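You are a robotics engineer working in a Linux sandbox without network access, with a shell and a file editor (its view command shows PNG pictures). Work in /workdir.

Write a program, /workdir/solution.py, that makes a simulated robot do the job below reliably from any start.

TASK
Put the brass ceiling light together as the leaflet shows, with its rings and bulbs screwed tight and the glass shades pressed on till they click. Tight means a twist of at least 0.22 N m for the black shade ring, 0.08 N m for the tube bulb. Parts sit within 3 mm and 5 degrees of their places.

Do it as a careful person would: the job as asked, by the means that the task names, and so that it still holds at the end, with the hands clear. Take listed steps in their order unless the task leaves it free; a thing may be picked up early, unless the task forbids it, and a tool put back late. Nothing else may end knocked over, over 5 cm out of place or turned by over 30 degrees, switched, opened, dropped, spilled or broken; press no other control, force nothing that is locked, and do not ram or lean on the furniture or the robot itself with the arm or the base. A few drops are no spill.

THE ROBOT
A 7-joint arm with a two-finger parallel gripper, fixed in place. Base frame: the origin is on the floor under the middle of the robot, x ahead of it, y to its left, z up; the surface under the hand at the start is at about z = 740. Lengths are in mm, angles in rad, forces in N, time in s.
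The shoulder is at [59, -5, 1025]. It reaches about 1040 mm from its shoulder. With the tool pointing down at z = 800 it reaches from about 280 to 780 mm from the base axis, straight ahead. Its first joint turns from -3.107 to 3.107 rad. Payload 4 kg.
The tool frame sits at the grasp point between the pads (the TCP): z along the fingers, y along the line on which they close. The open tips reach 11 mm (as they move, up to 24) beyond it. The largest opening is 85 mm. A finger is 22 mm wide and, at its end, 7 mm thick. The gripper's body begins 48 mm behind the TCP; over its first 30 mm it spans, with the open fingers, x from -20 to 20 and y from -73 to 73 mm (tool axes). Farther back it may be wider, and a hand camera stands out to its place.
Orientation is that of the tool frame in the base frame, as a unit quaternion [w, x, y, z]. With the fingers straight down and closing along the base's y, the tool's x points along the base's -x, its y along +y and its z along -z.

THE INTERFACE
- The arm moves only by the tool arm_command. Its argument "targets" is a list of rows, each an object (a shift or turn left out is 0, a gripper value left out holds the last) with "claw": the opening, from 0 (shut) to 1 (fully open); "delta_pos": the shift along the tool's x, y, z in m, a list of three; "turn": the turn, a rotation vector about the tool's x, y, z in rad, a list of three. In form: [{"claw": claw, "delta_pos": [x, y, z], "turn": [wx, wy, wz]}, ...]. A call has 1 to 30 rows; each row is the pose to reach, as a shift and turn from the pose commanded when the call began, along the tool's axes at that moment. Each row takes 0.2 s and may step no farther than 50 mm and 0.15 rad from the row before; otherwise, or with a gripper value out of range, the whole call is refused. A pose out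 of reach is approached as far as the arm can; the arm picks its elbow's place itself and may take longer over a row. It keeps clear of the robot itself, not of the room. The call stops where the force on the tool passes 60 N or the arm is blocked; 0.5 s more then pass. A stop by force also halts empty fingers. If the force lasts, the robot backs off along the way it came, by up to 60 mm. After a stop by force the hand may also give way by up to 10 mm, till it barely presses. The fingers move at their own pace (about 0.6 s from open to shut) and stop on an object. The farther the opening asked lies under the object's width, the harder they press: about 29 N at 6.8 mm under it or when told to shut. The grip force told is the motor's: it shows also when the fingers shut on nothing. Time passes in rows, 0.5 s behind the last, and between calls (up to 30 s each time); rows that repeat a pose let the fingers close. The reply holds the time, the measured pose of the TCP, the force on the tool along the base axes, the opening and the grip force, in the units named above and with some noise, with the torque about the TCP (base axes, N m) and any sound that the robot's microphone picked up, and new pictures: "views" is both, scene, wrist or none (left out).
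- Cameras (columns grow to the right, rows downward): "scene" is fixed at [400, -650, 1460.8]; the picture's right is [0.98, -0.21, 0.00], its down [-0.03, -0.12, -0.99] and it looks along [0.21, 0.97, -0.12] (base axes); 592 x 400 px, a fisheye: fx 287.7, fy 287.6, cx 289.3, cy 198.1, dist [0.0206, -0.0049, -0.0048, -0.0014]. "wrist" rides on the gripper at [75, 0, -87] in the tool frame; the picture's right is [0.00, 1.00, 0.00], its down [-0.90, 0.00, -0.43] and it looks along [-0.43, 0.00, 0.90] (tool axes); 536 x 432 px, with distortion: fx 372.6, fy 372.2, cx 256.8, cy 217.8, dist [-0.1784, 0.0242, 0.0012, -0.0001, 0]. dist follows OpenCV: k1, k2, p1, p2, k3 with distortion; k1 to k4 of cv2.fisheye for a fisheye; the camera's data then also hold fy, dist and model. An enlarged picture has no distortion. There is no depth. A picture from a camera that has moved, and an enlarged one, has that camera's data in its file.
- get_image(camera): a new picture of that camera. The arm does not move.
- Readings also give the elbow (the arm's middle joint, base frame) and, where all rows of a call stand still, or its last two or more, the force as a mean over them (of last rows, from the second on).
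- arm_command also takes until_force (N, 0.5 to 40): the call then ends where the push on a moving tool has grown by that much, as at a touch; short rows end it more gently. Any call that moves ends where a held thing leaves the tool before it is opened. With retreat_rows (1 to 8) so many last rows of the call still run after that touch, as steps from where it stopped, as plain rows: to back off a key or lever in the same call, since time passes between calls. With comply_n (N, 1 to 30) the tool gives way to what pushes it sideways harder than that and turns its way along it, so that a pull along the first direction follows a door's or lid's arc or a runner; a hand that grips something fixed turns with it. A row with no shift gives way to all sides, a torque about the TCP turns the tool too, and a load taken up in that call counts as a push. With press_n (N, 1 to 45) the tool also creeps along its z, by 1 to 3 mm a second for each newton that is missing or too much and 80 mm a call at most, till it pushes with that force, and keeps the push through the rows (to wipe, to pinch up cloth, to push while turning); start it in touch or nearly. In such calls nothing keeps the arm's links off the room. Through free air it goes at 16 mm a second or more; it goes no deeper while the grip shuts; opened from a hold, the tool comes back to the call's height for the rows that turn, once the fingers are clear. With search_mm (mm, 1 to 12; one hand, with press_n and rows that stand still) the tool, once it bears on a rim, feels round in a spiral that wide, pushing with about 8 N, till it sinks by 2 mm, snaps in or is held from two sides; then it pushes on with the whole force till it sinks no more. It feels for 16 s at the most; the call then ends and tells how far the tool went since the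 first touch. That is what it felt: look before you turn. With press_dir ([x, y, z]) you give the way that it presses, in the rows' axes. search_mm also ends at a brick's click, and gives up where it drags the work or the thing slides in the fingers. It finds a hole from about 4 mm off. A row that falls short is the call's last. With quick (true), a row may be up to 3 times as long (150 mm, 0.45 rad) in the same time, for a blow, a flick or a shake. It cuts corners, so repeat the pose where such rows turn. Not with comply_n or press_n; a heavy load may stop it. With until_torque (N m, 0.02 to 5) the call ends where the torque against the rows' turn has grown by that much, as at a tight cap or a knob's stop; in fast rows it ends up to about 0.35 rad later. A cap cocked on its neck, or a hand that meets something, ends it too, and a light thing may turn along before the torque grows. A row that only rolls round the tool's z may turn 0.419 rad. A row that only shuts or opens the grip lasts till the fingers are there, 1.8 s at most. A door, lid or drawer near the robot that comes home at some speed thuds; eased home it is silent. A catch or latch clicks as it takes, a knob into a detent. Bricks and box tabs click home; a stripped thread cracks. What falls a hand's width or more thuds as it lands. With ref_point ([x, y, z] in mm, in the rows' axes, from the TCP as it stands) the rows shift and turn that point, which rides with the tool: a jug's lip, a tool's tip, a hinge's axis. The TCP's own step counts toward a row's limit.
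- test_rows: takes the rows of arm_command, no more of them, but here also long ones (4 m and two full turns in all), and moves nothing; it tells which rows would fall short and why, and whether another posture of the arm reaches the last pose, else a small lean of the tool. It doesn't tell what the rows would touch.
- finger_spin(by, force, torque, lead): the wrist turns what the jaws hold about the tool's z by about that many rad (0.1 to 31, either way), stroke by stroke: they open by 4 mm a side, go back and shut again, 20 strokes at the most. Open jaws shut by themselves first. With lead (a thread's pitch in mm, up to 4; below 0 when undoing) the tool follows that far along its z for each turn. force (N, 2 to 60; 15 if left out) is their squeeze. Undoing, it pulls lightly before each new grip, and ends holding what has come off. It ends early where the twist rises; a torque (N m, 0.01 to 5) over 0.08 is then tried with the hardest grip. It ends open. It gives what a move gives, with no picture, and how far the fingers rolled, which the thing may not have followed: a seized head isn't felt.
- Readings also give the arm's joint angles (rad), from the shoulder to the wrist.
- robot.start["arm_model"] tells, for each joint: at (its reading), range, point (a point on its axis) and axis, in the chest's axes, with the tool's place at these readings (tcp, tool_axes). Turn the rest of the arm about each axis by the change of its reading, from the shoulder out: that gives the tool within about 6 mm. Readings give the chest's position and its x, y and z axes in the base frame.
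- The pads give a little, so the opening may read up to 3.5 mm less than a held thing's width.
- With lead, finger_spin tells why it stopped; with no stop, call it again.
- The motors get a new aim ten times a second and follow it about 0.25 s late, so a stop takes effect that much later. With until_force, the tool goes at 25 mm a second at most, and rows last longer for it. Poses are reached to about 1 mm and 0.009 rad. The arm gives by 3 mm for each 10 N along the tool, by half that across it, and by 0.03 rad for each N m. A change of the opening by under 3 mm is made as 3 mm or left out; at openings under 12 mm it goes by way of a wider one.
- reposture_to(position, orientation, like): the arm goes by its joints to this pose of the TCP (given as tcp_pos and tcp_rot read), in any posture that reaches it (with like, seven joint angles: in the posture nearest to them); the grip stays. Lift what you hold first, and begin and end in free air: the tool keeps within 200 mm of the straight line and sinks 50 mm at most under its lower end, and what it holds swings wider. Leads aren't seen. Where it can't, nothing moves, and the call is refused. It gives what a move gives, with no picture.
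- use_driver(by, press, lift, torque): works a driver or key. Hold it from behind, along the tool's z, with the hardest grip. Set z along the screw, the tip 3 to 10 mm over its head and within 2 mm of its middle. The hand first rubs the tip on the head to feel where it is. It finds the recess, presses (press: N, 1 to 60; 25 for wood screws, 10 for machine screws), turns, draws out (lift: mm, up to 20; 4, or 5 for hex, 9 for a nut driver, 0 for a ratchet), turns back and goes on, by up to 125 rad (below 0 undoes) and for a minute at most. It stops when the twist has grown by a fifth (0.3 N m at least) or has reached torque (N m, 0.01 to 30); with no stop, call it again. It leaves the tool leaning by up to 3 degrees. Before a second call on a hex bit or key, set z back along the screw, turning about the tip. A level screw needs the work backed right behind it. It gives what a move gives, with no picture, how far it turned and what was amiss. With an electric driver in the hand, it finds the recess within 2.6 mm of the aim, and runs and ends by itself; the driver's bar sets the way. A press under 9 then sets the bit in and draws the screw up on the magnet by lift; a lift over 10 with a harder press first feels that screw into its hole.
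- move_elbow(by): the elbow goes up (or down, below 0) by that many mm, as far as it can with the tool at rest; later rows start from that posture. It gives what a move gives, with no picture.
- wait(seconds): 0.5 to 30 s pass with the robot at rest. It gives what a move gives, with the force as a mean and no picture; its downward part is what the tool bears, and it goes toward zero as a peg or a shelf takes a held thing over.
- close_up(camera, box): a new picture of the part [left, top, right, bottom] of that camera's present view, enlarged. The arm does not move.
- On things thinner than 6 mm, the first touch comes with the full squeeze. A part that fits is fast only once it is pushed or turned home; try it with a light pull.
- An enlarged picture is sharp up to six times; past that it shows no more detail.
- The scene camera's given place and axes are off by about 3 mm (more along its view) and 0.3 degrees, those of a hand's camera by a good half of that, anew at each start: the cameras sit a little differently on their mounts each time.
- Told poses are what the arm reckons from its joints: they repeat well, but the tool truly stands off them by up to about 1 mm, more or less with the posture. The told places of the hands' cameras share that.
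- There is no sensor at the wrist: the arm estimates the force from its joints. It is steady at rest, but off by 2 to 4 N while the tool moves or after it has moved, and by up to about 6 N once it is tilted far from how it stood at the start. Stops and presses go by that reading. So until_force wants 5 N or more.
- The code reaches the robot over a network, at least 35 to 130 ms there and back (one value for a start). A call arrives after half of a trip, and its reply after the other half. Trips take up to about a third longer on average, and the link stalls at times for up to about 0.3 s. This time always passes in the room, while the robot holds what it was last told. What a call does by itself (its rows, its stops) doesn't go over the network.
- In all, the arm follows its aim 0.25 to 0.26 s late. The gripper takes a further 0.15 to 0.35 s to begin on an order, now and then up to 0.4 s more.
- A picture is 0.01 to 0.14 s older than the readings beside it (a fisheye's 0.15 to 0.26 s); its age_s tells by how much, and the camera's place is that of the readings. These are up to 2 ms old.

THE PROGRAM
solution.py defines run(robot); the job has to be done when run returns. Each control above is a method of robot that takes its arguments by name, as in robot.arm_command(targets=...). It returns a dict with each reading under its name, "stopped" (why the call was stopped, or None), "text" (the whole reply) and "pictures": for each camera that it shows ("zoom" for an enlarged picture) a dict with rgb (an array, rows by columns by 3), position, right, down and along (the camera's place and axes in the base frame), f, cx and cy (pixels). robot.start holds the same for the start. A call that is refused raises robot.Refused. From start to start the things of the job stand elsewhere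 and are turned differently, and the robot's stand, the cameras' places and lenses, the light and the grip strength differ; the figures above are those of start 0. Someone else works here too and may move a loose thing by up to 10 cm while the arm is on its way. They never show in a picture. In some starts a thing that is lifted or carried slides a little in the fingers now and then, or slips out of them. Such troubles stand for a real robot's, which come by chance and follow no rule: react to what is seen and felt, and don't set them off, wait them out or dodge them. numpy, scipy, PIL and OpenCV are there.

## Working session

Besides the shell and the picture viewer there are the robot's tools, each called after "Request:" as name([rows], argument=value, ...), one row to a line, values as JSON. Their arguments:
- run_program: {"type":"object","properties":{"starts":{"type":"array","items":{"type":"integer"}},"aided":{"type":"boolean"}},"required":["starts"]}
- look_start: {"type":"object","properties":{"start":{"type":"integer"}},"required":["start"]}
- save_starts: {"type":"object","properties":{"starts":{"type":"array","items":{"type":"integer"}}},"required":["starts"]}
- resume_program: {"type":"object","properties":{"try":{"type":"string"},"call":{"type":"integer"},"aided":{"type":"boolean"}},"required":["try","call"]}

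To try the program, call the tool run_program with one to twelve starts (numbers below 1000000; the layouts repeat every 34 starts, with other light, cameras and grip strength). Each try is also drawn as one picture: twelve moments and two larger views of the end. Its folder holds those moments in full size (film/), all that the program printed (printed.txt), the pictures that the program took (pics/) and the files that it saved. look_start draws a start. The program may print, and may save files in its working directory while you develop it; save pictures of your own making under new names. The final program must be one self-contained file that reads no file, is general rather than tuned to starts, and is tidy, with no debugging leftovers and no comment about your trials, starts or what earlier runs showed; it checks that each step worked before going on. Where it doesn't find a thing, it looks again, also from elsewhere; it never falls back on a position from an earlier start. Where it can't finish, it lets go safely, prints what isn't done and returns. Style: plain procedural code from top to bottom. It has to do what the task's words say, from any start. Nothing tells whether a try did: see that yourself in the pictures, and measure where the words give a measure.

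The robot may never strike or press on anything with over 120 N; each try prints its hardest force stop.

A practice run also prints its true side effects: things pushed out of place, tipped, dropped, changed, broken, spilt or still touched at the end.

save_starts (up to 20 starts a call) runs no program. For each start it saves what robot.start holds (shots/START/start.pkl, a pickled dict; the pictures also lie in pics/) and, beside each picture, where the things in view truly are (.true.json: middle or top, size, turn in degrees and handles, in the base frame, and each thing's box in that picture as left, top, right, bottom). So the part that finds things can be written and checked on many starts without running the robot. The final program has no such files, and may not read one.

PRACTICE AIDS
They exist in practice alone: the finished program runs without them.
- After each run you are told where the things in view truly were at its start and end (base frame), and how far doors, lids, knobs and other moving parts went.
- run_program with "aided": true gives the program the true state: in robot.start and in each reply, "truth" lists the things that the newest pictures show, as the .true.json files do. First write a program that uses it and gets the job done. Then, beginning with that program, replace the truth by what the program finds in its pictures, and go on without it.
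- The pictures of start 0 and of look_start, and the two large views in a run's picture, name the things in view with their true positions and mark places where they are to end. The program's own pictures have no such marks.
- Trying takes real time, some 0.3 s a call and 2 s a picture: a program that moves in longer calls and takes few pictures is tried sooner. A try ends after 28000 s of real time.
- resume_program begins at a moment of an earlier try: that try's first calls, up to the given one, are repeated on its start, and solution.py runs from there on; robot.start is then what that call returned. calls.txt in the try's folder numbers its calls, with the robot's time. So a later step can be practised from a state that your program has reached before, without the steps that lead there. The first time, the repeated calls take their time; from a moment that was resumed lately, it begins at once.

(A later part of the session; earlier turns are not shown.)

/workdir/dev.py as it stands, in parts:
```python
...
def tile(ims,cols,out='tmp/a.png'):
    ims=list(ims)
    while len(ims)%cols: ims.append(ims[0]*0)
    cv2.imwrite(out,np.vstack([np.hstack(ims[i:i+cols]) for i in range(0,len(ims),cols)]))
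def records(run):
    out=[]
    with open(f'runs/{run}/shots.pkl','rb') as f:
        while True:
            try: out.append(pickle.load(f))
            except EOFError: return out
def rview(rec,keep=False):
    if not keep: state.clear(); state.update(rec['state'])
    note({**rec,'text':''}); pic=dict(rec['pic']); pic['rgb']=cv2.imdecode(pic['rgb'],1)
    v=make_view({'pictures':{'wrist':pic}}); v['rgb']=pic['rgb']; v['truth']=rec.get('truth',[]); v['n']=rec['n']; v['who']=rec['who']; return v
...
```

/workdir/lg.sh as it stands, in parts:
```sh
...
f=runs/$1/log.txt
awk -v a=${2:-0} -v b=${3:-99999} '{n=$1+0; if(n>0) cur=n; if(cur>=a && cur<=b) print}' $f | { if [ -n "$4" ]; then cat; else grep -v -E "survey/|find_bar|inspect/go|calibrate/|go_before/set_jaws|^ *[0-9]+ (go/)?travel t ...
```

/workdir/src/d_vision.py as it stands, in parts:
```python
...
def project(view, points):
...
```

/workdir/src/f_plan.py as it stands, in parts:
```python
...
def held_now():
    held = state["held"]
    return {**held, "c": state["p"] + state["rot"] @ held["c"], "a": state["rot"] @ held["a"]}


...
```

Request:
run_program(starts=[0,2,4,15,31,33,5,6,7,8,9,10], aided=true)

```text
start 0: the program ran to its end; ended at 1350 s after 428 calls; force stops 0; side effects: none; picture: runs/021_start0/film.png
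truly, at the start (base frame, mm): brass light bar middle [605.0, -97.0, 779.0], turned 57.0 degrees; brass shade gallery middle [524.0, -335.0, 747.0], turned -99.0 degrees; brass shade gallery middle [428.0, -126.0, 747.0], turned 96.0 degrees; brass shade gallery middle [584.0, 303.0, 747.0], turned 107.0 degrees; black shade ring middle [422.0, -16.0, 746.0], turned -119.0 degrees; tube bulb middle [502.0, 113.0, 752.0], turned -13.0 degrees; green glass shade middle [433.0, 220.0, 769.0], turned -131.0 degrees; black shade ring middle [396.0, 92.0, 746.0], turned -129.0 degrees; tube bulb middle [721.0, 117.0, 753.0], turned -52.0 degrees; green glass shade middle [379.0, -325.0, 769.0], turned -39.0 degrees; black shade ring middle [392.0, -207.0, 746.0], turned -127.0 degrees; tube bulb middle [783.0, 209.0, 752.0], turned 164.0 degrees; green glass shade middle [774.0, -364.0, 769.0], turned -45.0 degrees; bulb rack middle [610.0, 165.0, 753.0], turned -90.0 degrees
truly, at the end (base frame, mm): brass light bar middle [605.0, -97.0, 779.0], turned 56.0 degrees; brass shade gallery middle [605.0, -96.0, 787.0], turned -77.0 degrees; brass shade gallery middle [541.0, -191.0, 787.0], turned 115.0 degrees; brass shade gallery middle [669.0, -1.0, 787.0], turned 99.0 degrees; black shade ring middle [605.0, -97.0, 801.0], turned -90.0 degrees; tube bulb middle [605.0, -97.0, 841.0], turned 105.0 degrees; green glass shade middle [605.0, -97.0, 849.0], turned 125.0 degrees; black shade ring middle [670.0, -1.0, 801.0], turned -152.0 degrees; tube bulb middle [670.0, -1.0, 841.0], turned 89.0 degrees; green glass shade middle [670.0, -1.0, 849.0], turned 101.0 degrees; black shade ring middle [541.0, -192.0, 801.0], turned -88.0 degrees; tube bulb middle [541.0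, -192.0, 841.0], turned 97.0 degrees; green glass shade middle [774.0, -364.0, 769.0], turned -45.0 degrees; bulb rack middle [610.0, 165.0, 753.0], turned -90.0 degrees; ceiling light leaflet middle [901.0, -59.0, 873.0], turned -92.0 degrees
Not done: a shade is on its socket but not fast. Still to mount: 1 x shade.

start 2: the program ran to its end; ended at 1432 s after 465 calls; force stops 0; side effects: none; picture: runs/021_start2/film.png
truly, at the start (base frame, mm): brass light bar middle [585.0, 70.0, 779.0], turned -90.0 degrees; brass shade gallery middle [405.0, -251.0, 747.0], turned -156.0 degrees; brass shade gallery middle [480.0, -153.0, 747.0], turned -135.0 degrees; brass shade gallery middle [493.0, 231.0, 747.0], turned 70.0 degrees; black shade ring middle [526.0, 412.0, 746.0], turned 15.0 degrees; tube bulb middle [392.0, 303.0, 752.0], turned 66.0 degrees; green glass shade middle [758.0, 372.0, 769.0], turned -17.0 degrees; black shade ring middle [485.0, 78.0, 746.0], turned -123.0 degrees; tube bulb middle [725.0, 209.0, 752.0], turned 171.0 degrees; green glass shade middle [705.0, -88.0, 769.0], turned 83.0 degrees; black shade ring middle [688.0, 74.0, 746.0], turned -80.0 degrees; tube bulb middle [404.0, 208.0, 752.0], turned 31.0 degrees; green glass shade middle [369.0, 64.0, 769.0], turned 21.0 degrees; ceiling light leaflet middle [899.0, 44.0, 873.0], turned -90.0 degrees; bulb rack middle [610.0, 315.0, 753.0], turned -90.0 degrees
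truly, at the end (base frame, mm): brass light bar middle [587.0, 70.0, 779.0], turned -90.0 degrees; brass shade gallery middle [587.0, -45.0, 787.0], turned -121.0 degrees; brass shade gallery middle [588.0, 70.0, 787.0], turned -114.0 degrees; brass shade gallery middle [588.0, 185.0, 787.0], turned 134.0 degrees; black shade ring middle [587.0, 70.0, 801.0], turned 1.0 degrees; tube bulb middle [587.0, 70.0, 841.0], turned -125.0 degrees; green glass shade middle [589.0, 185.0, 849.0], turned 98.0 degrees; black shade ring middle [587.0, -45.0, 801.0], turned -148.0 degrees; tube bulb middle [587.0, -45.0, 841.0], turned -143.0 degrees; green glass shade middle [587.0, -45.0, 849.0], turned -109.0 degrees; black shade ring middle [587.0, 185.0, 801.0], turned -61.0 degrees; tube bulb middle [587.0, 185.0, 841.0], turned 137.0 degrees; green glass shade middle [587.0, 70.0, 849.0], turned 150.0 degrees; bulb rack middle [610.0, 315.0, 753.0], turned -90.0 degrees
Not done: a shade is on its socket but not fast. Still to mount: nothing.

start 4: the program ran to its end; ended at 1452 s after 452 calls; force stops 0; side effects: none; picture: runs/021_start4/film.png
truly, at the start (base frame, mm): brass light bar middle [419.0, 345.0, 779.0], turned -47.0 degrees; brass shade gallery middle [320.0, 116.0, 747.0], turned -65.0 degrees; brass shade gallery middle [491.0, 419.0, 747.0], turned 85.0 degrees; brass shade gallery middle [169.0, 365.0, 747.0], turned -174.0 degrees; black shade ring middle [191.0, 267.0, 746.0], turned 125.0 degrees; tube bulb middle [337.0, 311.0, 752.0], turned -72.0 degrees; green glass shade middle [277.0, 674.0, 769.0], turned -38.0 degrees; black shade ring middle [438.0, 122.0, 746.0], turned 179.0 degrees; tube bulb middle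 [272.0, 260.0, 752.0], turned 36.0 degrees; green glass shade middle [590.0, 91.0, 769.0], turned 17.0 degrees; black shade ring middle [391.0, 204.0, 746.0], turned 15.0 degrees; tube bulb middle [100.0, 461.0, 752.0], turned 152.0 degrees; green glass shade middle [681.0, 165.0, 769.0], turned -119.0 degrees; bulb rack middle [279.0, 513.0, 753.0], turned -45.0 degrees; ceiling light leaflet middle [628.0, 518.0, 873.0], turned -45.0 degrees
truly, at the end (base frame, mm): brass light bar middle [417.0, 346.0, 779.0], turned -47.0 degrees; brass shade gallery middle [497.0, 263.0, 787.0], turned -13.0 degrees; brass shade gallery middle [416.0, 346.0, 787.0], turned 74.0 degrees; brass shade gallery middle [338.0, 430.0, 787.0], turned -173.0 degrees; black shade ring middle [339.0, 430.0, 801.0], turned 84.0 degrees; tube bulb middle [496.0, 263.0, 841.0], turned -84.0 degrees; green glass shade middle [277.0, 674.0, 769.0], turned -38.0 degrees; black shade ring middle [417.0, 346.0, 801.0], turned 163.0 degrees; tube bulb middle [339.0, 430.0, 841.0], turned -164.0 degrees; green glass shade middle [417.0, 346.0, 849.0], turned 165.0 degrees; black shade ring middle [496.0, 263.0, 801.0], turned -23.0 degrees; tube bulb middle [417.0, 346.0, 841.0], turned 175.0 degrees; green glass shade middle [498.0, 263.0, 849.0], turned -70.0 degrees; ceiling light leaflet middle [628.0, 518.0, 873.0], turned -45.0 degrees
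Not done: a shade is on its socket but not fast. Still to mount: 1 x shade.

start 15: the program ran to its end; ended at 1514 s after 464 calls; force stops 0; side effects: none; picture: runs/021_start15/film.png
truly, at the start (base frame, mm): brass light bar middle [667.0, 54.0, 779.0], turned -84.0 degrees; brass shade gallery middle [382.0, 19.0, 747.0], turned -174.0 degrees; brass shade gallery middle [510.0, -277.0, 747.0], turned 132.0 degrees; brass shade gallery middle [408.0, 275.0, 747.0], turned -83.0 degrees; black shade ring middle [429.0, 119.0, 746.0], turned 49.0 degrees; tube bulb middle [498.0, 91.0, 752.0], turned 149.0 degrees; green glass shade middle [643.0, 375.0, 769.0], turned -71.0 degrees; black shade ring middle [523.0, 0.0, 746.0], turned -42.0 degrees; tube bulb middle [459.0, 381.0, 752.0], turned 7.0 degrees; green glass shade middle [475.0, -115.0, 769.0], turned 168.0 degrees; black shade ring middle [508.0, 170.0, 746.0], turned -28.0 degrees; tube bulb middle [674.0, 316.0, 752.0], turned 176.0 degrees; green glass shade middle [640.0, -220.0, 769.0], turned 116.0 degrees
truly, at the end (base frame, mm): brass light bar middle [666.0, 54.0, 779.0], turned -84.0 degrees; brass shade gallery middle [678.0, -61.0, 787.0], turned -155.0 degrees; brass shade gallery middle [666.0, 55.0, 787.0], turned 164.0 degrees; brass shade gallery middle [652.0, 169.0, 787.0], turned -71.0 degrees; black shade ring middle [679.0, -61.0, 801.0], turned 64.0 degrees; tube bulb middle [653.0, 168.0, 841.0], turned -131.0 degrees; green glass shade middle [446.0, 350.0, 769.0], turned -80.0 degrees; black shade ring middle [666.0, 54.0, 801.0], turned -34.0 degrees; tube bulb middle [666.0, 54.0, 841.0], turned 155.0 degrees; green glass shade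 middle [475.0, -115.0, 769.0], turned 168.0 degrees; black shade ring middle [653.0, 168.0, 801.0], turned -74.0 degrees; tube bulb middle [679.0, -61.0, 841.0], turned -149.0 degrees; green glass shade middle [640.0, -220.0, 769.0], turned 116.0 degrees; ceiling light leaflet middle [903.0, 49.0, 873.0], turned -93.0 degrees; bulb rack middle [610.0, 265.0, 753.0], turned -90.0 degrees
Not done: a bulb is on its socket but not fast. Still to mount: 3 x shade.

start 31: the program ran to its end; ended at 1657 s after 929 calls; force stops 0; side effects: none; picture: runs/021_start31/film.png
truly, at the start (base frame, mm): brass light bar middle [365.0, 568.0, 779.0], turned -177.0 degrees; brass shade gallery middle [598.0, 671.0, 747.0], turned 8.0 degrees; brass shade gallery middle [380.0, 347.0, 747.0], turned 105.0 degrees; brass shade gallery middle [280.0, 302.0, 747.0], turned -49.0 degrees; black shade ring middle [205.0, 395.0, 746.0], turned 78.0 degrees; tube bulb middle [387.0, 449.0, 752.0], turned 81.0 degrees; green glass shade middle [2.0, 713.0, 769.0], turned -27.0 degrees; black shade ring middle [617.0, 317.0, 746.0], turned 45.0 degrees; tube bulb middle [-21.0, 623.0, 752.0], turned 66.0 degrees; green glass shade middle [517.0, 473.0, 769.0], turned 58.0 degrees; black shade ring middle [521.0, 324.0, 746.0], turned 170.0 degrees; tube bulb middle [-50.0, 500.0, 752.0], turned 178.0 degrees; green glass shade middle [297.0, 413.0, 769.0], turned 4.0 degrees
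truly, at the end (base frame, mm): brass light bar middle [363.0, 569.0, 779.0], turned -177.0 degrees; brass shade gallery middle [477.0, 577.0, 787.0], turned 6.0 degrees; brass shade gallery middle [248.0, 562.0, 787.0], turned 157.0 degrees; brass shade gallery middle [363.0, 570.0, 787.0], turned 22.0 degrees; black shade ring middle [478.0, 576.0, 801.0], turned 4.0 degrees; tube bulb middle [249.0, 562.0, 841.0], turned 171.0 degrees; green glass shade middle [2.0, 713.0, 769.0], turned -27.0 degrees; black shade ring middle [249.0, 562.0, 801.0], turned 105.0 degrees; tube bulb middle [-21.0, 623.0, 752.0], turned 66.0 degrees; green glass shade middle [517.0, 473.0, 769.0], turned 58.0 degrees; black shade ring middle [363.0, 569.0, 801.0], turned 158.0 degrees; tube bulb middle [363.0, 569.0, 841.0], turned -86.0 degrees; green glass shade middle [297.0, 413.0, 769.0], turned 4.0 degrees; bulb rack middle [85.0, 510.0, 753.0], turned 0.0 degrees; ceiling light leaflet middle [323.0, 745.0, 873.0], turned -1.0 degrees; blue switch module middle [-247.0, 683.0, 758.0], turned 0.0 degrees
Not done: no further bulb could be found, taken or put on. Still to mount: 1 x bulb, 3 x shade.

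start 33: the program ran to its end; ended at 1078 s after 294 calls; force stops 0; side effects: none; picture: runs/021_start33/film.png
truly, at the start (base frame, mm): brass light bar middle [535.0, 320.0, 779.0], turned -90.0 degrees; brass shade gallery middle [375.0, 180.0, 747.0], turned 96.0 degrees; brass shade gallery middle [595.0, 40.0, 747.0], turned 86.0 degrees; brass shade gallery middle [372.0, 616.0, 747.0], turned -170.0 degrees; black shade ring middle [643.0, 661.0, 746.0], turned -17.0 degrees; tube bulb middle [432.0, 289.0, 752.0], turned -94.0 degrees; green glass shade middle [389.0, 470.0, 769.0], turned 1.0 degrees; black shade ring middle [640.0, 347.0, 746.0], turned 107.0 degrees; tube bulb middle [468.0, 408.0, 752.0], turned -70.0 degrees; green glass shade middle [635.0, 193.0, 769.0], turned 147.0 degrees; black shade ring middle [443.0, 42.0, 746.0], turned -102.0 degrees; tube bulb middle [638.0, 510.0, 752.0], turned -8.0 degrees; green glass shade middle [712.0, 35.0, 769.0], turned 18.0 degrees; ceiling light leaflet middle [807.0, 402.0, 873.0], turned -91.0 degrees; bulb rack middle [560.0, 565.0, 753.0], turned -90.0 degrees
truly, at the end (base frame, mm): brass light bar middle [534.0, 320.0, 779.0], turned -90.0 degrees; brass shade gallery middle [532.0, 206.0, 787.0], turned 117.0 degrees; brass shade gallery middle [533.0, 436.0, 787.0], turned 137.0 degrees; brass shade gallery middle [533.0, 320.0, 787.0], turned -165.0 degrees; black shade ring middle [533.0, 205.0, 801.0], turned -72.0 degrees; tube bulb middle [534.0, 320.0, 841.0], turned 165.0 degrees; green glass shade middle [389.0, 470.0, 769.0], turned 1.0 degrees; black shade ring middle [534.0, 435.0, 801.0], turned 117.0 degrees; tube bulb middle [533.0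, 205.0, 841.0], turned -72.0 degrees; green glass shade middle [635.0, 193.0, 769.0], turned 147.0 degrees; black shade ring middle [534.0, 320.0, 801.0], turned -115.0 degrees; tube bulb middle [638.0, 510.0, 752.0], turned -8.0 degrees; green glass shade middle [712.0, 35.0, 769.0], turned 18.0 degrees
Not done: a bulb is on its socket but not fast. Still to mount: 1 x bulb, 3 x shade.

start 5: the program ran to its end; ended at 1863 s after 654 calls; force stops 0; side effects: none; picture: runs/021_start5/film.png
truly, at the start (base frame, mm): brass light bar middle [635.0, -30.0, 779.0], turned -90.0 degrees; brass shade gallery middle [495.0, -178.0, 747.0], turned -180.0 degrees; brass shade gallery middle [474.0, 173.0, 747.0], turned 60.0 degrees; brass shade gallery middle [519.0, -88.0, 747.0], turned 147.0 degrees; black shade ring middle [514.0, 254.0, 746.0], turned 106.0 degrees; tube bulb middle [722.0, 63.0, 752.0], turned 101.0 degrees; green glass shade middle [647.0, 324.0, 769.0], turned 145.0 degrees; black shade ring middle [507.0, 63.0, 746.0], turned -94.0 degrees; tube bulb middle [822.0, 306.0, 752.0], turned 96.0 degrees; green glass shade middle [729.0, -153.0, 769.0], turned 32.0 degrees; black shade ring middle [833.0, -282.0, 746.0], turned -130.0 degrees; tube bulb middle [746.0, 267.0, 752.0], turned 77.0 degrees; green glass shade middle [528.0, -301.0, 769.0], turned 170.0 degrees
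truly, at the end (base frame, mm): brass light bar middle [631.0, -22.0, 779.0], turned -89.0 degrees; brass shade gallery middle [633.0, -136.0, 787.0], turned -174.0 degrees; brass shade gallery middle [628.0, 93.0, 787.0], turned 51.0 degrees; brass shade gallery middle [631.0, -21.0, 787.0], turned 154.0 degrees; black shade ring middle [631.0, -22.0, 801.0], turned 45.0 degrees; tube bulb middle [631.0, -22.0, 841.0], turned 127.0 degrees; green glass shade middle [631.0, -22.0, 849.0], turned -149.0 degrees; black shade ring middle [628.0, 93.0, 801.0], turned -36.0 degrees; tube bulb middle [628.0, 93.0, 841.0], turned 117.0 degrees; green glass shade middle [729.0, -153.0, 769.0], turned 32.0 degrees; black shade ring middle [633.0, -137.0, 801.0], turned -96.0 degrees; tube bulb middle [633.0, -137.0, 841.0], turned 140.0 degrees; green glass shade middle [633.0, -136.0, 849.0], turned -115.0 degrees
Not done: a shade is on its socket but not fast. Still to mount: 1 x shade.

start 6: the program ran to its end; ended at 1262 s after 387 calls; force stops 0; side effects: none; picture: runs/021_start6/film.png
truly, at the start (base frame, mm): brass light bar middle [585.0, -30.0, 779.0], turned -90.0 degrees; brass shade gallery middle [454.0, -133.0, 747.0], turned 81.0 degrees; brass shade gallery middle [465.0, -35.0, 747.0], turned -91.0 degrees; brass shade gallery middle [452.0, 84.0, 747.0], turned 76.0 degrees; black shade ring middle [376.0, -76.0, 746.0], turned 141.0 degrees; tube bulb middle [490.0, 195.0, 752.0], turned -104.0 degrees; green glass shade middle [761.0, 300.0, 769.0], turned 74.0 degrees; black shade ring middle [436.0, -338.0, 746.0], turned -42.0 degrees; tube bulb middle [617.0, 355.0, 752.0], turned 86.0 degrees; green glass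 shade middle [647.0, -322.0, 769.0], turned 32.0 degrees; black shade ring middle [503.0, -243.0, 746.0], turned -4.0 degrees; tube bulb middle [406.0, 186.0, 752.0], turned -6.0 degrees; green glass shade middle [694.0, -174.0, 769.0], turned 153.0 degrees
truly, at the end (base frame, mm): brass light bar middle [587.0, -30.0, 779.0], turned -90.0 degrees; brass shade gallery middle [588.0, 84.0, 787.0], turned 125.0 degrees; brass shade gallery middle [588.0, -30.0, 787.0], turned -106.0 degrees; brass shade gallery middle [588.0, -146.0, 787.0], turned 70.0 degrees; black shade ring middle [587.0, 85.0, 801.0], turned -162.0 degrees; tube bulb middle [588.0, -145.0, 841.0], turned -115.0 degrees; green glass shade middle [761.0, 300.0, 769.0], turned 74.0 degrees; black shade ring middle [588.0, -145.0, 801.0], turned -39.0 degrees; tube bulb middle [587.0, -30.0, 841.0], turned -134.0 degrees; green glass shade middle [647.0, -322.0, 769.0], turned 32.0 degrees; black shade ring middle [587.0, -30.0, 801.0], turned 36.0 degrees; tube bulb middle [587.0, 85.0, 841.0], turned 135.0 degrees; green glass shade middle [589.0, -30.0, 849.0], turned -149.0 degrees; bulb rack middle [630.0, 233.0, 753.0], turned -79.0 degrees
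Not done: a shade is on its socket but not fast. Still to mount: 2 x shade.

start 7: the program ran to its end; ended at 1474 s after 485 calls; force stops 0; side effects: glass shade broken; picture: runs/021_start7/film.png
truly, at the start (base frame, mm): brass light bar middle [506.0, 251.0, 779.0], turned -45.0 degrees; brass shade gallery middle [677.0, -2.0, 747.0], turned -99.0 degrees; brass shade gallery middle [186.0, 336.0, 747.0], turned -112.0 degrees; brass shade gallery middle [407.0, 617.0, 747.0], turned -14.0 degrees; black shade ring middle [486.0, 448.0, 746.0], turned 38.0 degrees; tube bulb middle [423.0, 153.0, 752.0], turned 103.0 degrees; green glass shade middle [344.0, 280.0, 769.0], turned 23.0 degrees; black shade ring middle [675.0, 233.0, 746.0], turned -85.0 degrees; tube bulb middle [582.0, 340.0, 752.0], turned -76.0 degrees; green glass shade middle [471.0, -19.0, 769.0], turned -106.0 degrees; black shade ring middle [529.0, 75.0, 746.0], turned 6.0 degrees; tube bulb middle [362.0, 376.0, 752.0], turned 27.0 degrees; green glass shade middle [762.0, 96.0, 769.0], turned -65.0 degrees
truly, at the end (base frame, mm): brass light bar middle [503.0, 251.0, 779.0], turned -45.0 degrees; brass shade gallery middle [503.0, 252.0, 787.0], turned -43.0 degrees; brass shade gallery middle [421.0, 332.0, 787.0], turned -112.0 degrees; brass shade gallery middle [584.0, 170.0, 787.0], turned -55.0 degrees; black shade ring middle [422.0, 332.0, 801.0], turned 49.0 degrees; tube bulb middle [422.0, 332.0, 841.0], turned 146.0 degrees; green glass shade middle [-1092.0, 2450.0, -59999.0], turned -41.0 degrees; black shade ring middle [585.0, 170.0, 801.0], turned -67.0 degrees; tube bulb middle [503.0, 251.0, 841.0], turned -77.0 degrees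; green glass shade middle [532.0, -16.0, 768.0], turned -98.0 degrees; black shade ring middle [503.0, 251.0, 801.0], turned 35.0 degrees; tube bulb middle [362.0, 376.0, 752.0], turned 27.0 degrees; green glass shade middle [762.0, 96.0, 769.0], turned -65.0 degrees; bulb rack middle [350.0, 442.0, 753.0], turned -45.0 degrees; blue switch module middle [238.0, 799.0, 758.0], turned -45.0 degrees; ceiling light leaflet middle [711.0, 441.0, 873.0], turned -48.0 degrees
Not done: no further bulb could be found, taken or put on. Still to mount: 1 x bulb, 3 x shade.

start 8: the program ran to its end; ended at 1392 s after 456 calls; force stops 0; side effects: none; picture: runs/021_start8/film.png
truly, at the start (base frame, mm): brass light bar middle [585.0, -30.0, 779.0], turned -90.0 degrees; brass shade gallery middle [689.0, -100.0, 747.0], turned 44.0 degrees; brass shade gallery middle [469.0, 68.0, 747.0], turned 159.0 degrees; brass shade gallery middle [584.0, 337.0, 747.0], turned 133.0 degrees; black shade ring middle [378.0, -53.0, 746.0], turned -165.0 degrees; tube bulb middle [420.0, 258.0, 752.0], turned -126.0 degrees; green glass shade middle [684.0, 127.0, 769.0], turned -126.0 degrees; black shade ring middle [505.0, -326.0, 746.0], turned -30.0 degrees; tube bulb middle [726.0, 226.0, 752.0], turned 36.0 degrees; green glass shade middle [378.0, -180.0, 769.0], turned -45.0 degrees; black shade ring middle [589.0, -342.0, 746.0], turned -29.0 degrees; tube bulb middle [459.0, -55.0, 752.0], turned -73.0 degrees; green glass shade middle [729.0, -322.0, 769.0], turned -124.0 degrees
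truly, at the end (base frame, mm): brass light bar middle [586.0, -29.0, 779.0], turned -90.0 degrees; brass shade gallery middle [585.0, -144.0, 787.0], turned 34.0 degrees; brass shade gallery middle [586.0, 86.0, 787.0], turned 180.0 degrees; brass shade gallery middle [586.0, -29.0, 787.0], turned 100.0 degrees; black shade ring middle [586.0, 86.0, 801.0], turned -116.0 degrees; tube bulb middle [586.0, -144.0, 841.0], turned -116.0 degrees; green glass shade middle [586.0, -145.0, 849.0], turned -139.0 degrees; black shade ring middle [586.0, -29.0, 801.0], turned -20.0 degrees; tube bulb middle [586.0, 86.0, 841.0], turned 108.0 degrees; green glass shade middle [586.0, 86.0, 849.0], turned 108.0 degrees; black shade ring middle [586.0, -144.0, 801.0], turned -36.0 degrees; tube bulb middle [586.0, -29.0, 841.0], turned -129.0 degrees; green glass shade middle [586.0, -29.0, 849.0], turned -118.0 degrees
Not done: a shade is on its socket but not fast. Still to mount: nothing.

start 9: the program ran to its end; ended at 1489 s after 490 calls; force stops 0; side effects: none; picture: runs/021_start9/film.png
truly, at the start (base frame, mm): brass light bar middle [638.0, -90.0, 779.0], turned -95.0 degrees; brass shade gallery middle [732.0, -368.0, 747.0], turned 27.0 degrees; brass shade gallery middle [433.0, -263.0, 747.0], turned 66.0 degrees; brass shade gallery middle [528.0, 277.0, 747.0], turned 93.0 degrees; black shade ring middle [354.0, -119.0, 746.0], turned 171.0 degrees; tube bulb middle [579.0, 211.0, 752.0], turned 78.0 degrees; green glass shade middle [366.0, 188.0, 769.0], turned -120.0 degrees; black shade ring middle [513.0, -134.0, 746.0], turned 42.0 degrees; tube bulb middle [415.0, -61.0, 752.0], turned 78.0 degrees; green glass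 shade middle [426.0, -400.0, 769.0], turned 152.0 degrees; black shade ring middle [480.0, -58.0, 746.0], turned 112.0 degrees; tube bulb middle [718.0, 198.0, 752.0], turned 102.0 degrees; green glass shade middle [559.0, -336.0, 769.0], turned -109.0 degrees
truly, at the end (base frame, mm): brass light bar middle [638.0, -90.0, 779.0], turned -95.0 degrees; brass shade gallery middle [650.0, 25.0, 787.0], turned 85.0 degrees; brass shade gallery middle [628.0, -205.0, 787.0], turned 117.0 degrees; brass shade gallery middle [639.0, -89.0, 787.0], turned 36.0 degrees; black shade ring middle [627.0, -205.0, 801.0], turned -140.0 degrees; tube bulb middle [579.0, 211.0, 752.0], turned 78.0 degrees; green glass shade middle [366.0, 188.0, 769.0], turned -120.0 degrees; black shade ring middle [638.0, -90.0, 801.0], turned 61.0 degrees; tube bulb middle [638.0, -90.0, 841.0], turned -148.0 degrees; green glass shade middle [426.0, -400.0, 769.0], turned 152.0 degrees; black shade ring middle [649.0, 24.0, 801.0], turned 115.0 degrees; tube bulb middle [649.0, 24.0, 841.0], turned 114.0 degrees; green glass shade middle [559.0, -336.0, 769.0], turned -109.0 degrees; bulb rack middle [560.0, 165.0, 753.0], turned -90.0 degrees; blue switch module middle [733.0, 497.0, 758.0], turned -90.0 degrees; white fuse module middle [659.0, 497.0, 757.0], turned -90.0 degrees
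Not done: no further bulb could be found, taken or put on. Still to mount: 1 x bulb, 3 x shade.

start 10: the program ran to its end; ended at 1262 s after 379 calls; force stops 0; side effects: none; picture: runs/021_start10/film.png
truly, at the start (base frame, mm): brass light bar middle [553.0, -55.0, 779.0], turned -101.0 degrees; brass shade gallery middle [563.0, -279.0, 747.0], turned 106.0 degrees; brass shade gallery middle [694.0, -218.0, 747.0], turned -141.0 degrees; brass shade gallery middle [412.0, 156.0, 747.0], turned 15.0 degrees; black shade ring middle [695.0, 33.0, 746.0], turned 14.0 degrees; tube bulb middle [405.0, -85.0, 752.0], turned 46.0 degrees; green glass shade middle [462.0, 246.0, 769.0], turned 85.0 degrees; black shade ring middle [681.0, -43.0, 746.0], turned 53.0 degrees; tube bulb middle [403.0, 21.0, 752.0], turned 57.0 degrees; green glass shade middle [374.0, -249.0, 769.0], turned -55.0 degrees; black shade ring middle [383.0, -163.0, 746.0], turned 2.0 degrees; tube bulb middle [558.0, 259.0, 752.0], turned 103.0 degrees; green glass shade middle [495.0, -388.0, 769.0], turned 94.0 degrees; bulb rack middle [610.0, 165.0, 753.0], turned -90.0 degrees; ceiling light leaflet middle [884.0, -111.0, 873.0], turned -96.0 degrees
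truly, at the end (base frame, mm): brass light bar middle [556.0, -55.0, 779.0], turned -100.0 degrees; brass shade gallery middle [534.0, -168.0, 787.0], turned 125.0 degrees; brass shade gallery middle [557.0, -55.0, 787.0], turned -137.0 degrees; brass shade gallery middle [578.0, 58.0, 787.0], turned 23.0 degrees; black shade ring middle [576.0, 58.0, 801.0], turned 38.0 degrees; tube bulb middle [556.0, -55.0, 841.0], turned 134.0 degrees; green glass shade middle [462.0, 246.0, 769.0], turned 85.0 degrees; black shade ring middle [535.0, -168.0, 801.0], turned 52.0 degrees; tube bulb middle [576.0, 58.0, 841.0], turned 147.0 degrees; green glass shade middle [374.0, -249.0, 769.0], turned -55.0 degrees; black shade ring middle [556.0, -55.0, 801.0], turned 52.0 degrees; tube bulb middle [535.0, -168.0, 841.0], turned -109.0 degrees; green glass shade middle [558.0, -55.0, 849.0], turned 117.0 degrees; bulb rack middle [610.0, 165.0, 753.0], turned -90.0 degrees
Not done: a shade is on its socket but not fast. Still to mount: 2 x shade.
```

```bash
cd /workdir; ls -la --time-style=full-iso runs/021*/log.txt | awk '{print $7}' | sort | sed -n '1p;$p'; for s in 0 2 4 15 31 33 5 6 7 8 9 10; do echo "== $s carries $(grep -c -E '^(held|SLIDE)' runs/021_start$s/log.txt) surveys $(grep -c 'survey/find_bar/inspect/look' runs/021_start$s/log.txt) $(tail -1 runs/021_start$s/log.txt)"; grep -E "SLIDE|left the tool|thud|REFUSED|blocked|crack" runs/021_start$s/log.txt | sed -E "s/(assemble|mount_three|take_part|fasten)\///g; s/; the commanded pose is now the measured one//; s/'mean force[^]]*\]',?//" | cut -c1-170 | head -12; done
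```

```text
07:22:07.864445276
07:39:16.428488659
== 0 carries 11 surveys 2 cpu 62.491182568
 230  REFUSED reposture_to it found no way there; nothing moved
 233  REFUSED reposture_to it found no way there; nothing moved
== 2 carries 12 surveys 2 cpu 60.516101799
== 4 carries 11 surveys 4 cpu 95.082881574
  46 travel t=124 p=[486.4, 413.1, 907.0] F=[-0.1, 1.8, -0.1] w=32.7  STOP the held thing left the tool ['heard: thud']
== 15 carries 11 surveys 8 cpu 158.536123722
SLIDE ring [-1.8  -0.32 -3.19] tilt 0 0
== 31 carries 8 surveys 18 cpu 262.815058854
  11 go/travel REFUSED reposture_to it found no way there; nothing moved
  13 travel REFUSED reposture_to it found no way there; nothing moved
  14  REFUSED reposture_to it found no way there; nothing moved
  15  REFUSED reposture_to it found no way there; nothing moved
  16  REFUSED reposture_to it found no way there; nothing moved
  17 go/travel REFUSED reposture_to it found no way there; nothing moved
  18 travel REFUSED reposture_to it found no way there; nothing moved
  19  REFUSED reposture_to it found no way there; nothing moved
  20  REFUSED reposture_to it found no way there; nothing moved
  22  REFUSED reposture_to it found no way there; nothing moved
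  23 go/travel REFUSED reposture_to it found no way there; nothing moved
  24 travel REFUSED reposture_to it found no way there; nothing moved
== 33 carries 8 surveys 2 cpu 55.265830019999996
== 5 carries 16 surveys 10 cpu 181.293229355
SLIDE ring [-1.94  0.69  3.01] tilt 0 0
SLIDE ring [ 0.57 -0.93  3.48] tilt 4 0
SLIDE ring [-1.42 -0.62  4.05] tilt 0 0
SLIDE bulb [-1.03 -1.04  3.94] tilt 1 0
== 6 carries 10 surveys 2 cpu 58.444196894
== 7 carries 9 surveys 16 cpu 281.285095904
== 8 carries 12 surveys 2 cpu 61.636371346000004
SLIDE bulb [1.67 0.62 3.39] tilt 1 0
== 9 carries 8 surveys 17 cpu 288.900601465
== 10 carries 10 surveys 2 cpu 60.636934129000004
 306  REFUSED reposture_to it found no way there; nothing moved
```

```bash
cd /workdir; for s in 0 2 4 15 31 33 5 6 7 8 9 10; do echo "== $s: $(grep -E '^seat (bulb|shade)' runs/021_start$s/log.txt | sed 's/seat //' | tr '\n' ';')"; done
```

```text
== 0: bulb 60.1 0.58 0.5;bulb 59.3 0.55 0.58;bulb 59.4 0.58 0.65;shade 47.8 0.58 0.74;shade 46.2 0.55 0.67;shade 47.4 0.54 0.73;shade 48.6 0.53 0.66;shade 49.4 0.55 0.74;
== 2: bulb 59.0 0.6 0.52;bulb 58.4 0.55 0.55;bulb 59.9 0.63 0.65;shade 47.1 0.59 0.68;shade 46.0 0.62 0.63;shade 49.3 0.56 0.77;shade 49.9 0.56 0.77;shade 49.9 0.54 0.73;shade 49.3 0.5 0.73;
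== 4: bulb 59.6 0.62 0.6;bulb 61.1 0.63 0.55;bulb 59.5 0.59 0.62;shade 46.8 0.61 0.66;shade 49.6 0.52 0.6;shade 49.2 0.56 0.69;shade 49.1 0.53 0.61;shade 49.8 0.54 0.69;
== 15: bulb 58.7 0.6 0.58;bulb 59.6 0.6 0.55;bulb 54.4 0.59 0.56;bulb 54.4 0.58 0.6;bulb 53.9 0.58 0.59;bulb 54.4 0.58 0.6;
== 31: bulb 60.9 0.54 0.57;bulb 58.9 0.59 0.57;
== 33: bulb 54.1 0.56 0.53;bulb 55.0 0.54 0.54;bulb 59.6 0.52 0.57;bulb 54.8 0.58 0.54;bulb 54.3 0.58 0.52;bulb 53.2 0.58 0.61;bulb 54.5 0.58 0.55;
== 5: bulb 59.6 0.62 0.55;bulb 59.9 0.58 0.57;bulb 60.3 0.65 0.45;shade 48.8 0.63 0.77;shade 47.4 0.51 0.51;shade 48.2 0.54 0.51;shade 48.2 0.51 0.51;shade 47.4 0.53 0.51;
== 6: bulb 59.6 0.59 0.56;bulb 60.8 0.61 0.63;bulb 59.3 0.6 0.59;shade 49.5 0.58 0.64;shade 50.2 0.57 0.72;shade 49.6 0.53 0.66;shade 51.0 0.56 0.71;
== 7: bulb 59.0 0.62 0.63;bulb 59.3 0.62 0.63;
== 8: bulb 59.0 0.62 0.57;bulb 60.0 0.6 0.63;bulb 59.9 0.61 0.44;shade 46.6 0.59 0.64;shade 47.3 0.54 0.49;shade 47.7 0.56 0.76;shade 47.4 0.56 0.76;shade 48.2 0.55 0.71;shade 48.2 0.56 0.71;
== 9: bulb 53.8 0.6 0.47;bulb 53.6 0.59 0.48;bulb 60.3 0.6 0.49;bulb 60.6 0.56 0.51;
== 10: bulb 59.7 0.61 0.58;bulb 57.7 0.52 0.59;bulb 60.2 0.61 0.65;shade 50.4 0.54 0.59;shade 50.5 0.54 0.69;shade 49.9 0.49 0.63;shade 50.3 0.52 0.71;
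```

```bash
cd /workdir; n=$(grep -n "^held shade" runs/021_start0/log.txt | head -1 | cut -d: -f1); tail -n +$n runs/021_start0/log.txt | grep -v -E "inspect/go|travel t=|^ *[0-9]+  t=" | sed -E "s/(assemble|mount_three|take_part|fasten)\///g; s/'mean force[^]]*\]',?//; s/STOP stopped in row ([0-9]+): the force on the tool changed[^[]*\[\"[^\"]*\"/TOUCH/; s/\{'views': 'wrist'\}//; s/ +/ /g" | cut -c1-170 | head -64
```

```text
held shade [-1.96 -0.61 -0.71] tilt 0 0
 314 put_on/move t=1120 p=[599.6, -93.0, 971.9] F=[3.1, 2.0, 1.5] w=57.3 
 315 put_on/move t=1121 p=[600.8, -93.5, 971.8] F=[3.0, 1.5, 1.1] w=57.3 
 316 put_on/move t=1127 p=[600.6, -93.2, 883.4] F=[1.7, -0.1, 0.6] w=57.3 {'until_force': 7} 
 317 put_on/move t=1130 p=[600.8, -93.3, 860.5] F=[3.0, -1.5, 2.3] w=57.3 {'until_force': 7} TOUCH]
underside shade 53.2 (0, 0)
 318 put_on/move t=1131 p=[599.9, -92.7, 862.7] F=[3.1, 1.2, 1.3] w=57.3 
 319 put_on/move t=1132 p=[598.3, -91.6, 864.2] F=[2.9, 1.8, 1.0] w=57.3 
 320 put_on/move t=1133 p=[599.8, -92.2, 861.1] F=[2.0, 0.7, 4.6] w=57.3 {'until_force': 7} TOUCH]
underside shade 53.8 (2.5, 0)
 321 put_on/move t=1134 p=[598.6, -90.9, 863.4] F=[2.4, -0.3, 1.3] w=57.3 
 322 put_on/move t=1135 p=[601.2, -94.0, 865.1] F=[-1.5, 3.3, 4.8] w=57.3 
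 323 put_on/move t=1136 p=[601.9, -94.8, 860.0] F=[3.0, 1.6, 3.1] w=57.3 {'until_force': 7} TOUCH]
underside shade 52.7 (-2.5, 0)
 324 put_on/look t=1137 p=[601.9, -94.7, 860.0] F=[3.1, 1.4, 3.2] w=57.3 []
 325 put_on/let_go/set_jaws t=1138 p=[602.3, -95.1, 860.2] F=[3.4, 0.9, 3.1] w=75.3 []
 326 put_on/let_go/withdraw/move t=1139 p=[566.0, -51.9, 880.6] F=[1.3, 2.6, 2.4] w=75.3 
 327 press/reach_around/set_jaws t=1140 p=[566.1, -51.8, 880.3] F=[1.3, 2.7, 2.4] w=82.3 []
 334 press/reach_around/move t=1158 p=[602.6, -95.8, 887.5] F=[-1.4, 0.0, 0.0] w=82.3 {'until_force': 8} 
 335 press/set_jaws t=1160 p=[602.5, -95.8, 887.6] F=[-1.3, -0.7, -0.5] w=57.7 []
 336 press t=1162 p=[604.4, -96.2, 886.9] F=[-3.4, -0.9, 14.8] w=57.7 {'press_n': 15} []
 337 press t=1164 p=[604.6, -96.6, 878.7] F=[-4.8, -0.6, 21.3] w=57.7 {'press_n': 25} [ 'heard: snap']
 338 press/move t=1165 p=[603.9, -96.9, 878.6] F=[-5.3, -0.6, 20.2] w=57.7 
 339 press/set_jaws t=1166 p=[603.8, -96.9, 878.6] F=[-1.0, -0.9, 0.2] w=85.0 [ 'heard: pop']
 340 press/move t=1168 p=[602.4, -95.4, 939.9] F=[0.0, 0.7, 0.4] w=85.0 ['heard: snap']
 342 measure_seat/inspect/look t=1174 p=[482.1, -58.7, 1065.8] F=[-0.6, -0.9, 0.6] w=85.0 []
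seat shade 47.8 0.58 0.74
 343 pick/go_before/set_jaws t=1176 p=[482.1, -58.6, 1065.8] F=[-0.6, -0.8, 0.5] w=78.4 []
 346 pick/look t=1182 p=[410.7, -350.6, 866.1] F=[-0.7, -0.8, -0.1] w=78.4 []
 347 pick/go_before/set_jaws t=1184 p=[410.7, -350.6, 866.1] F=[-0.7, -0.8, 0.0] w=78.4 []
 349 pick/move t=1189 p=[383.6, -329.2, 771.6] F=[-0.4, -1.7, 1.2] w=78.4 {'until_force': 8} 
 350 pick/set_jaws t=1191 p=[383.3, -329.1, 772.0] F=[-0.8, 0.1, 1.0] w=57.3 []
 351 pick/look t=1192 p=[383.2, -329.2, 772.0] F=[-0.1, -0.7, -0.3] w=57.3 []
 352 pick/move t=1193 p=[383.5, -328.8, 852.5] F=[-1.0, 0.2, -1.7] w=57.3 
 353 pick/look t=1194 p=[383.6, -328.9, 851.6] F=[-0.8, 0.3, -1.9] w=57.3 []
 358 put_on/measure_held t=1206 p=[666.1, 2.7, 971.8] F=[1.1, 0.6, 1.2] w=57.3 []
held shade [-1.1 -0.59 -1.3 ] tilt 180 0
 359 put_on/move t=1207 p=[666.1, 2.7, 971.8] F=[1.1, 0.6, 1.3] w=57.3 
 360 put_on/move t=1207 p=[666.2, 4.0, 971.5] F=[1.3, 0.9, 1.1] w=57.3 
 361 put_on/move t=1214 p=[666.2, 2.9, 882.5] F=[3.0, -0.5, -0.7] w=57.3 {'until_force': 7} 
 362 put_on/move t=1217 p=[666.8, 2.5, 857.5] F=[3.5, -1.1, 2.3] w=57.3 {'until_force': 7} TOUCH]
underside shade 50.7 (0, 0)
 363 put_on/look t=1218 p=[666.5, 2.7, 857.6] F=[5.0, -2.3, 2.2] w=57.3 []
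 364 put_on/let_go/set_jaws t=1219 p=[666.2, 3.7, 857.5] F=[2.2, -0.3, 1.2] w=75.7 []
 365 put_on/let_go/withdraw/move t=1220 p=[655.7, 59.5, 877.8] F=[2.9, -0.9, 2.2] w=75.7 
 366 press/reach_around/set_jaws t=1221 p=[655.4, 59.3, 877.8] F=[2.7, -0.7, 2.4] w=82.3 []
 371 press/reach_around/move t=1235 p=[666.2, -0.3, 887.3] F=[0.7, 0.3, 1.1] w=82.3 {'until_force': 8} 
 372 press/set_jaws t=1236 p=[666.6, 0.0, 888.0] F=[0.1, 0.5, 0.3] w=57.3 []
 373 press t=1238 p=[667.4, -0.1, 888.0] F=[-3.6, 0.5, 14.1] w=57.3 {'press_n': 15} []
 374 press t=1241 p=[669.1, -0.3, 880.5] F=[-3.0, -0.1, 22.7] w=56.6 {'press_n': 25} []
 375 press t=1243 p=[669.1, -0.2, 879.8] F=[-8.7, 0.1, 33.5] w=56.6 {'press_n': 35} []
 376 press t=1245 p=[669.6, -0.6, 878.7] F=[-14.2, 0.4, 45.2] w=58.1 {'press_n': 45} []
 377 press t=1247 p=[669.6, -0.6, 878.6] F=[-14.3, 0.3, 45.0] w=58.1 {'press_n': 45} []
 378 press/move t=1248 p=[669.6, -0.6, 878.6] F=[-13.8, 0.2, 43.6] w=58.1 
 379 press/set_jaws t=1250 p=[669.7, -0.7, 878.7] F=[-0.3, -0.8, 0.1] w=85.0 []
 380 press/move t=1252 p=[666.5, 0.6, 919.9] F=[-0.3, -0.4, -1.0] w=85.0 
 383 measure_seat/inspect/look t=1257 p=[515.7, 8.0, 1048.9] F=[2.1, 0.4, 1.3] w=85.0 []
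seat shade 46.2 0.55 0.67
 384 press/reach_around/set_jaws t=1259 p=[515.7, 8.0, 1048.8] F=[2.1, 0.4, 1.4] w=82.3 []
 387 press/reach_around/move t=1267 p=[668.5, -1.1, 882.6] F=[0.6, -1.7, -0.7] w=82.3 {'until_force': 8} 
 388 press/set_jaws t=1268 p=[668.5, -1.1, 883.5] F=[0.9, -1.2, -1.0] w=56.9 []
 389 press t=1271 p=[668.7, -1.0, 883.4] F=[-4.9, -1.5, 14.9] w=56.9 {'press_n': 15} []
 390 press t=1273 p=[668.9, -0.9, 879.5] F=[-9.1, -0.9, 25.2] w=56.9 {'press_n': 25} []
 391 press t=1275 p=[669.0, -0.8, 879.4] F=[-12.2, -0.1, 34.9] w=56.9 {'press_n': 35} []
```

```bash
cd /workdir; for s in 0 2 4 5 6 8 10; do echo "== $s"; grep -E "heard|^underside shade|^held shade" runs/021_start$s/log.txt | sed -E "s/(assemble|mount_three|take_part|fasten)\///g; s/'mean force[^]]*\]',?//; s/STOP stopped in row ([0-9]+): the force on the tool changed.*'heard/TOUCH heard/; s/ p=\[[^]]*\]//" | cut -c1-130; done
```

```text
== 0
held shade [-1.96 -0.61 -0.71] tilt 0 0
underside shade 53.2 (0, 0)
underside shade 53.8 (2.5, 0)
underside shade 52.7 (-2.5, 0)
 337 press t=1164 F=[-4.8, -0.6, 21.3] w=57.7 {'press_n': 25}  [ 'heard: snap']
 339 press/set_jaws t=1166 F=[-1.0, -0.9, 0.2] w=85.0   [ 'heard: pop']
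 340 press/move t=1168 F=[0.0, 0.7, 0.4] w=85.0   ['heard: snap']
held shade [-1.1  -0.59 -1.3 ] tilt 180 0
underside shade 50.7 (0, 0)
== 2
held shade [-2.01  0.03 -0.85] tilt 0 0
underside shade 52.7 (0, 0)
 343 press t=1181 F=[-5.8, -0.6, 24.5] w=56.8 {'press_n': 25}  [ 'heard: snap']
held shade [-1.75 -0.01 -1.08] tilt 0 0
underside shade 49.6 (0, 0)
 379 press t=1250 F=[-6.1, 1.0, 25.2] w=56.8 {'press_n': 25}  [ 'heard: snap']
held shade [-2.37  0.59  0.3 ] tilt 180 0
underside shade 51.8 (0, 0)
== 4
  46 travel t=124 F=[-0.1, 1.8, -0.1] w=32.7  STOP the held thing left the tool; the commanded pose is now the measured one ['hear
held shade [0.58 0.03 0.29] tilt 3 0
underside shade 51.4 (0, 0)
 366 press t=1268 F=[-3.5, -3.1, 22.2] w=56.8 {'press_n': 25}  [ 'heard: snap']
held shade [-0.6   0.26  0.48] tilt 180 0
underside shade 50.3 (0, 0)
== 5
held shade [-1.48 -0.37  2.71] tilt 0 0
underside shade 50.2 (0, 0)
 568 press t=1677 F=[-6.3, 0.4, 22.9] w=56.4 {'press_n': 25}  [ 'heard: snap']
held shade [-0.17 -0.01  2.88] tilt 180 0
underside shade 47.4 (0, 0)
== 6
held shade [ 1.87  0.33 -0.21] tilt 180 0
underside shade 50.3 (0, 0)
== 8
held shade [-1.25  0.74  2.35] tilt 0 0
underside shade 49.0 (0, 0)
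 326 press t=1126 F=[-5.6, -0.6, 24.9] w=57.7 {'press_n': 25}  [ 'heard: snap']
held shade [0.18 0.23 3.34] tilt 1 0
underside shade 54.9 (0, 0)
underside shade 50.1 (2.5, 0)
 365 press t=1204 F=[-4.7, -2.6, 24.7] w=56.7 {'press_n': 25}  [ 'heard: snap']
held shade [-0.31 -1.26  3.15] tilt 180 0
underside shade 49.9 (0, 0)
== 10
held shade [-0.7   0.17  0.29] tilt 180 0
underside shade 49.9 (0, 0)
```

```bash
cd /workdir; cat > tmp/h4.py <<'EOF'
exec(open('dev.py').read())
ims=[]
for s in (0,2,8):
    R=records(f'021_start{s}')
    for i,r in enumerate(R):
        if 'measure_held' in r['who'] and r['state']['held'] and r['state']['held']['kind']=='shade':
            t=min([t for t in r['truth'] if 'glass' in t['name']],key=lambda t:np.linalg.norm(np.array(t['centre'])-r['tcp_pos']))
            if len(ims)>=6: break
            if (t['tilt']>90)!=(len(ims)%2==1): continue
            v=rview(R[i-3]); im=v['rgb'][:,:,::-1].copy()
            h=r['state']['held']; rec=R[i-2]; rview(rec); hn=held_now()
            u=project(v,hn['c']-60*hn['a']); cv2.putText(im,'placed down; tilt %d'%t['tilt'],(5,20),0,.6,(255,0,255),2); cv2.circle(im,tuple(u.astype(int)),3,(255,0,255),-1)
            x,y=np.clip(project(v,hn['c']).astype(int),[140,130],[396,302]); c=cv2.resize(im[y-130:y+130,x-140:x+140],None,fx=2,fy=2,interpolation=cv2.INTER_CUBIC)
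            cv2.putText(c,'dot end went down; tilt %d'%t['tilt'],(5,20),0,.7,(255,0,255),2); ims.append(c)
tile(ims,3)
EOF
python3 tmp/h4.py
```

```text
(no output)
```

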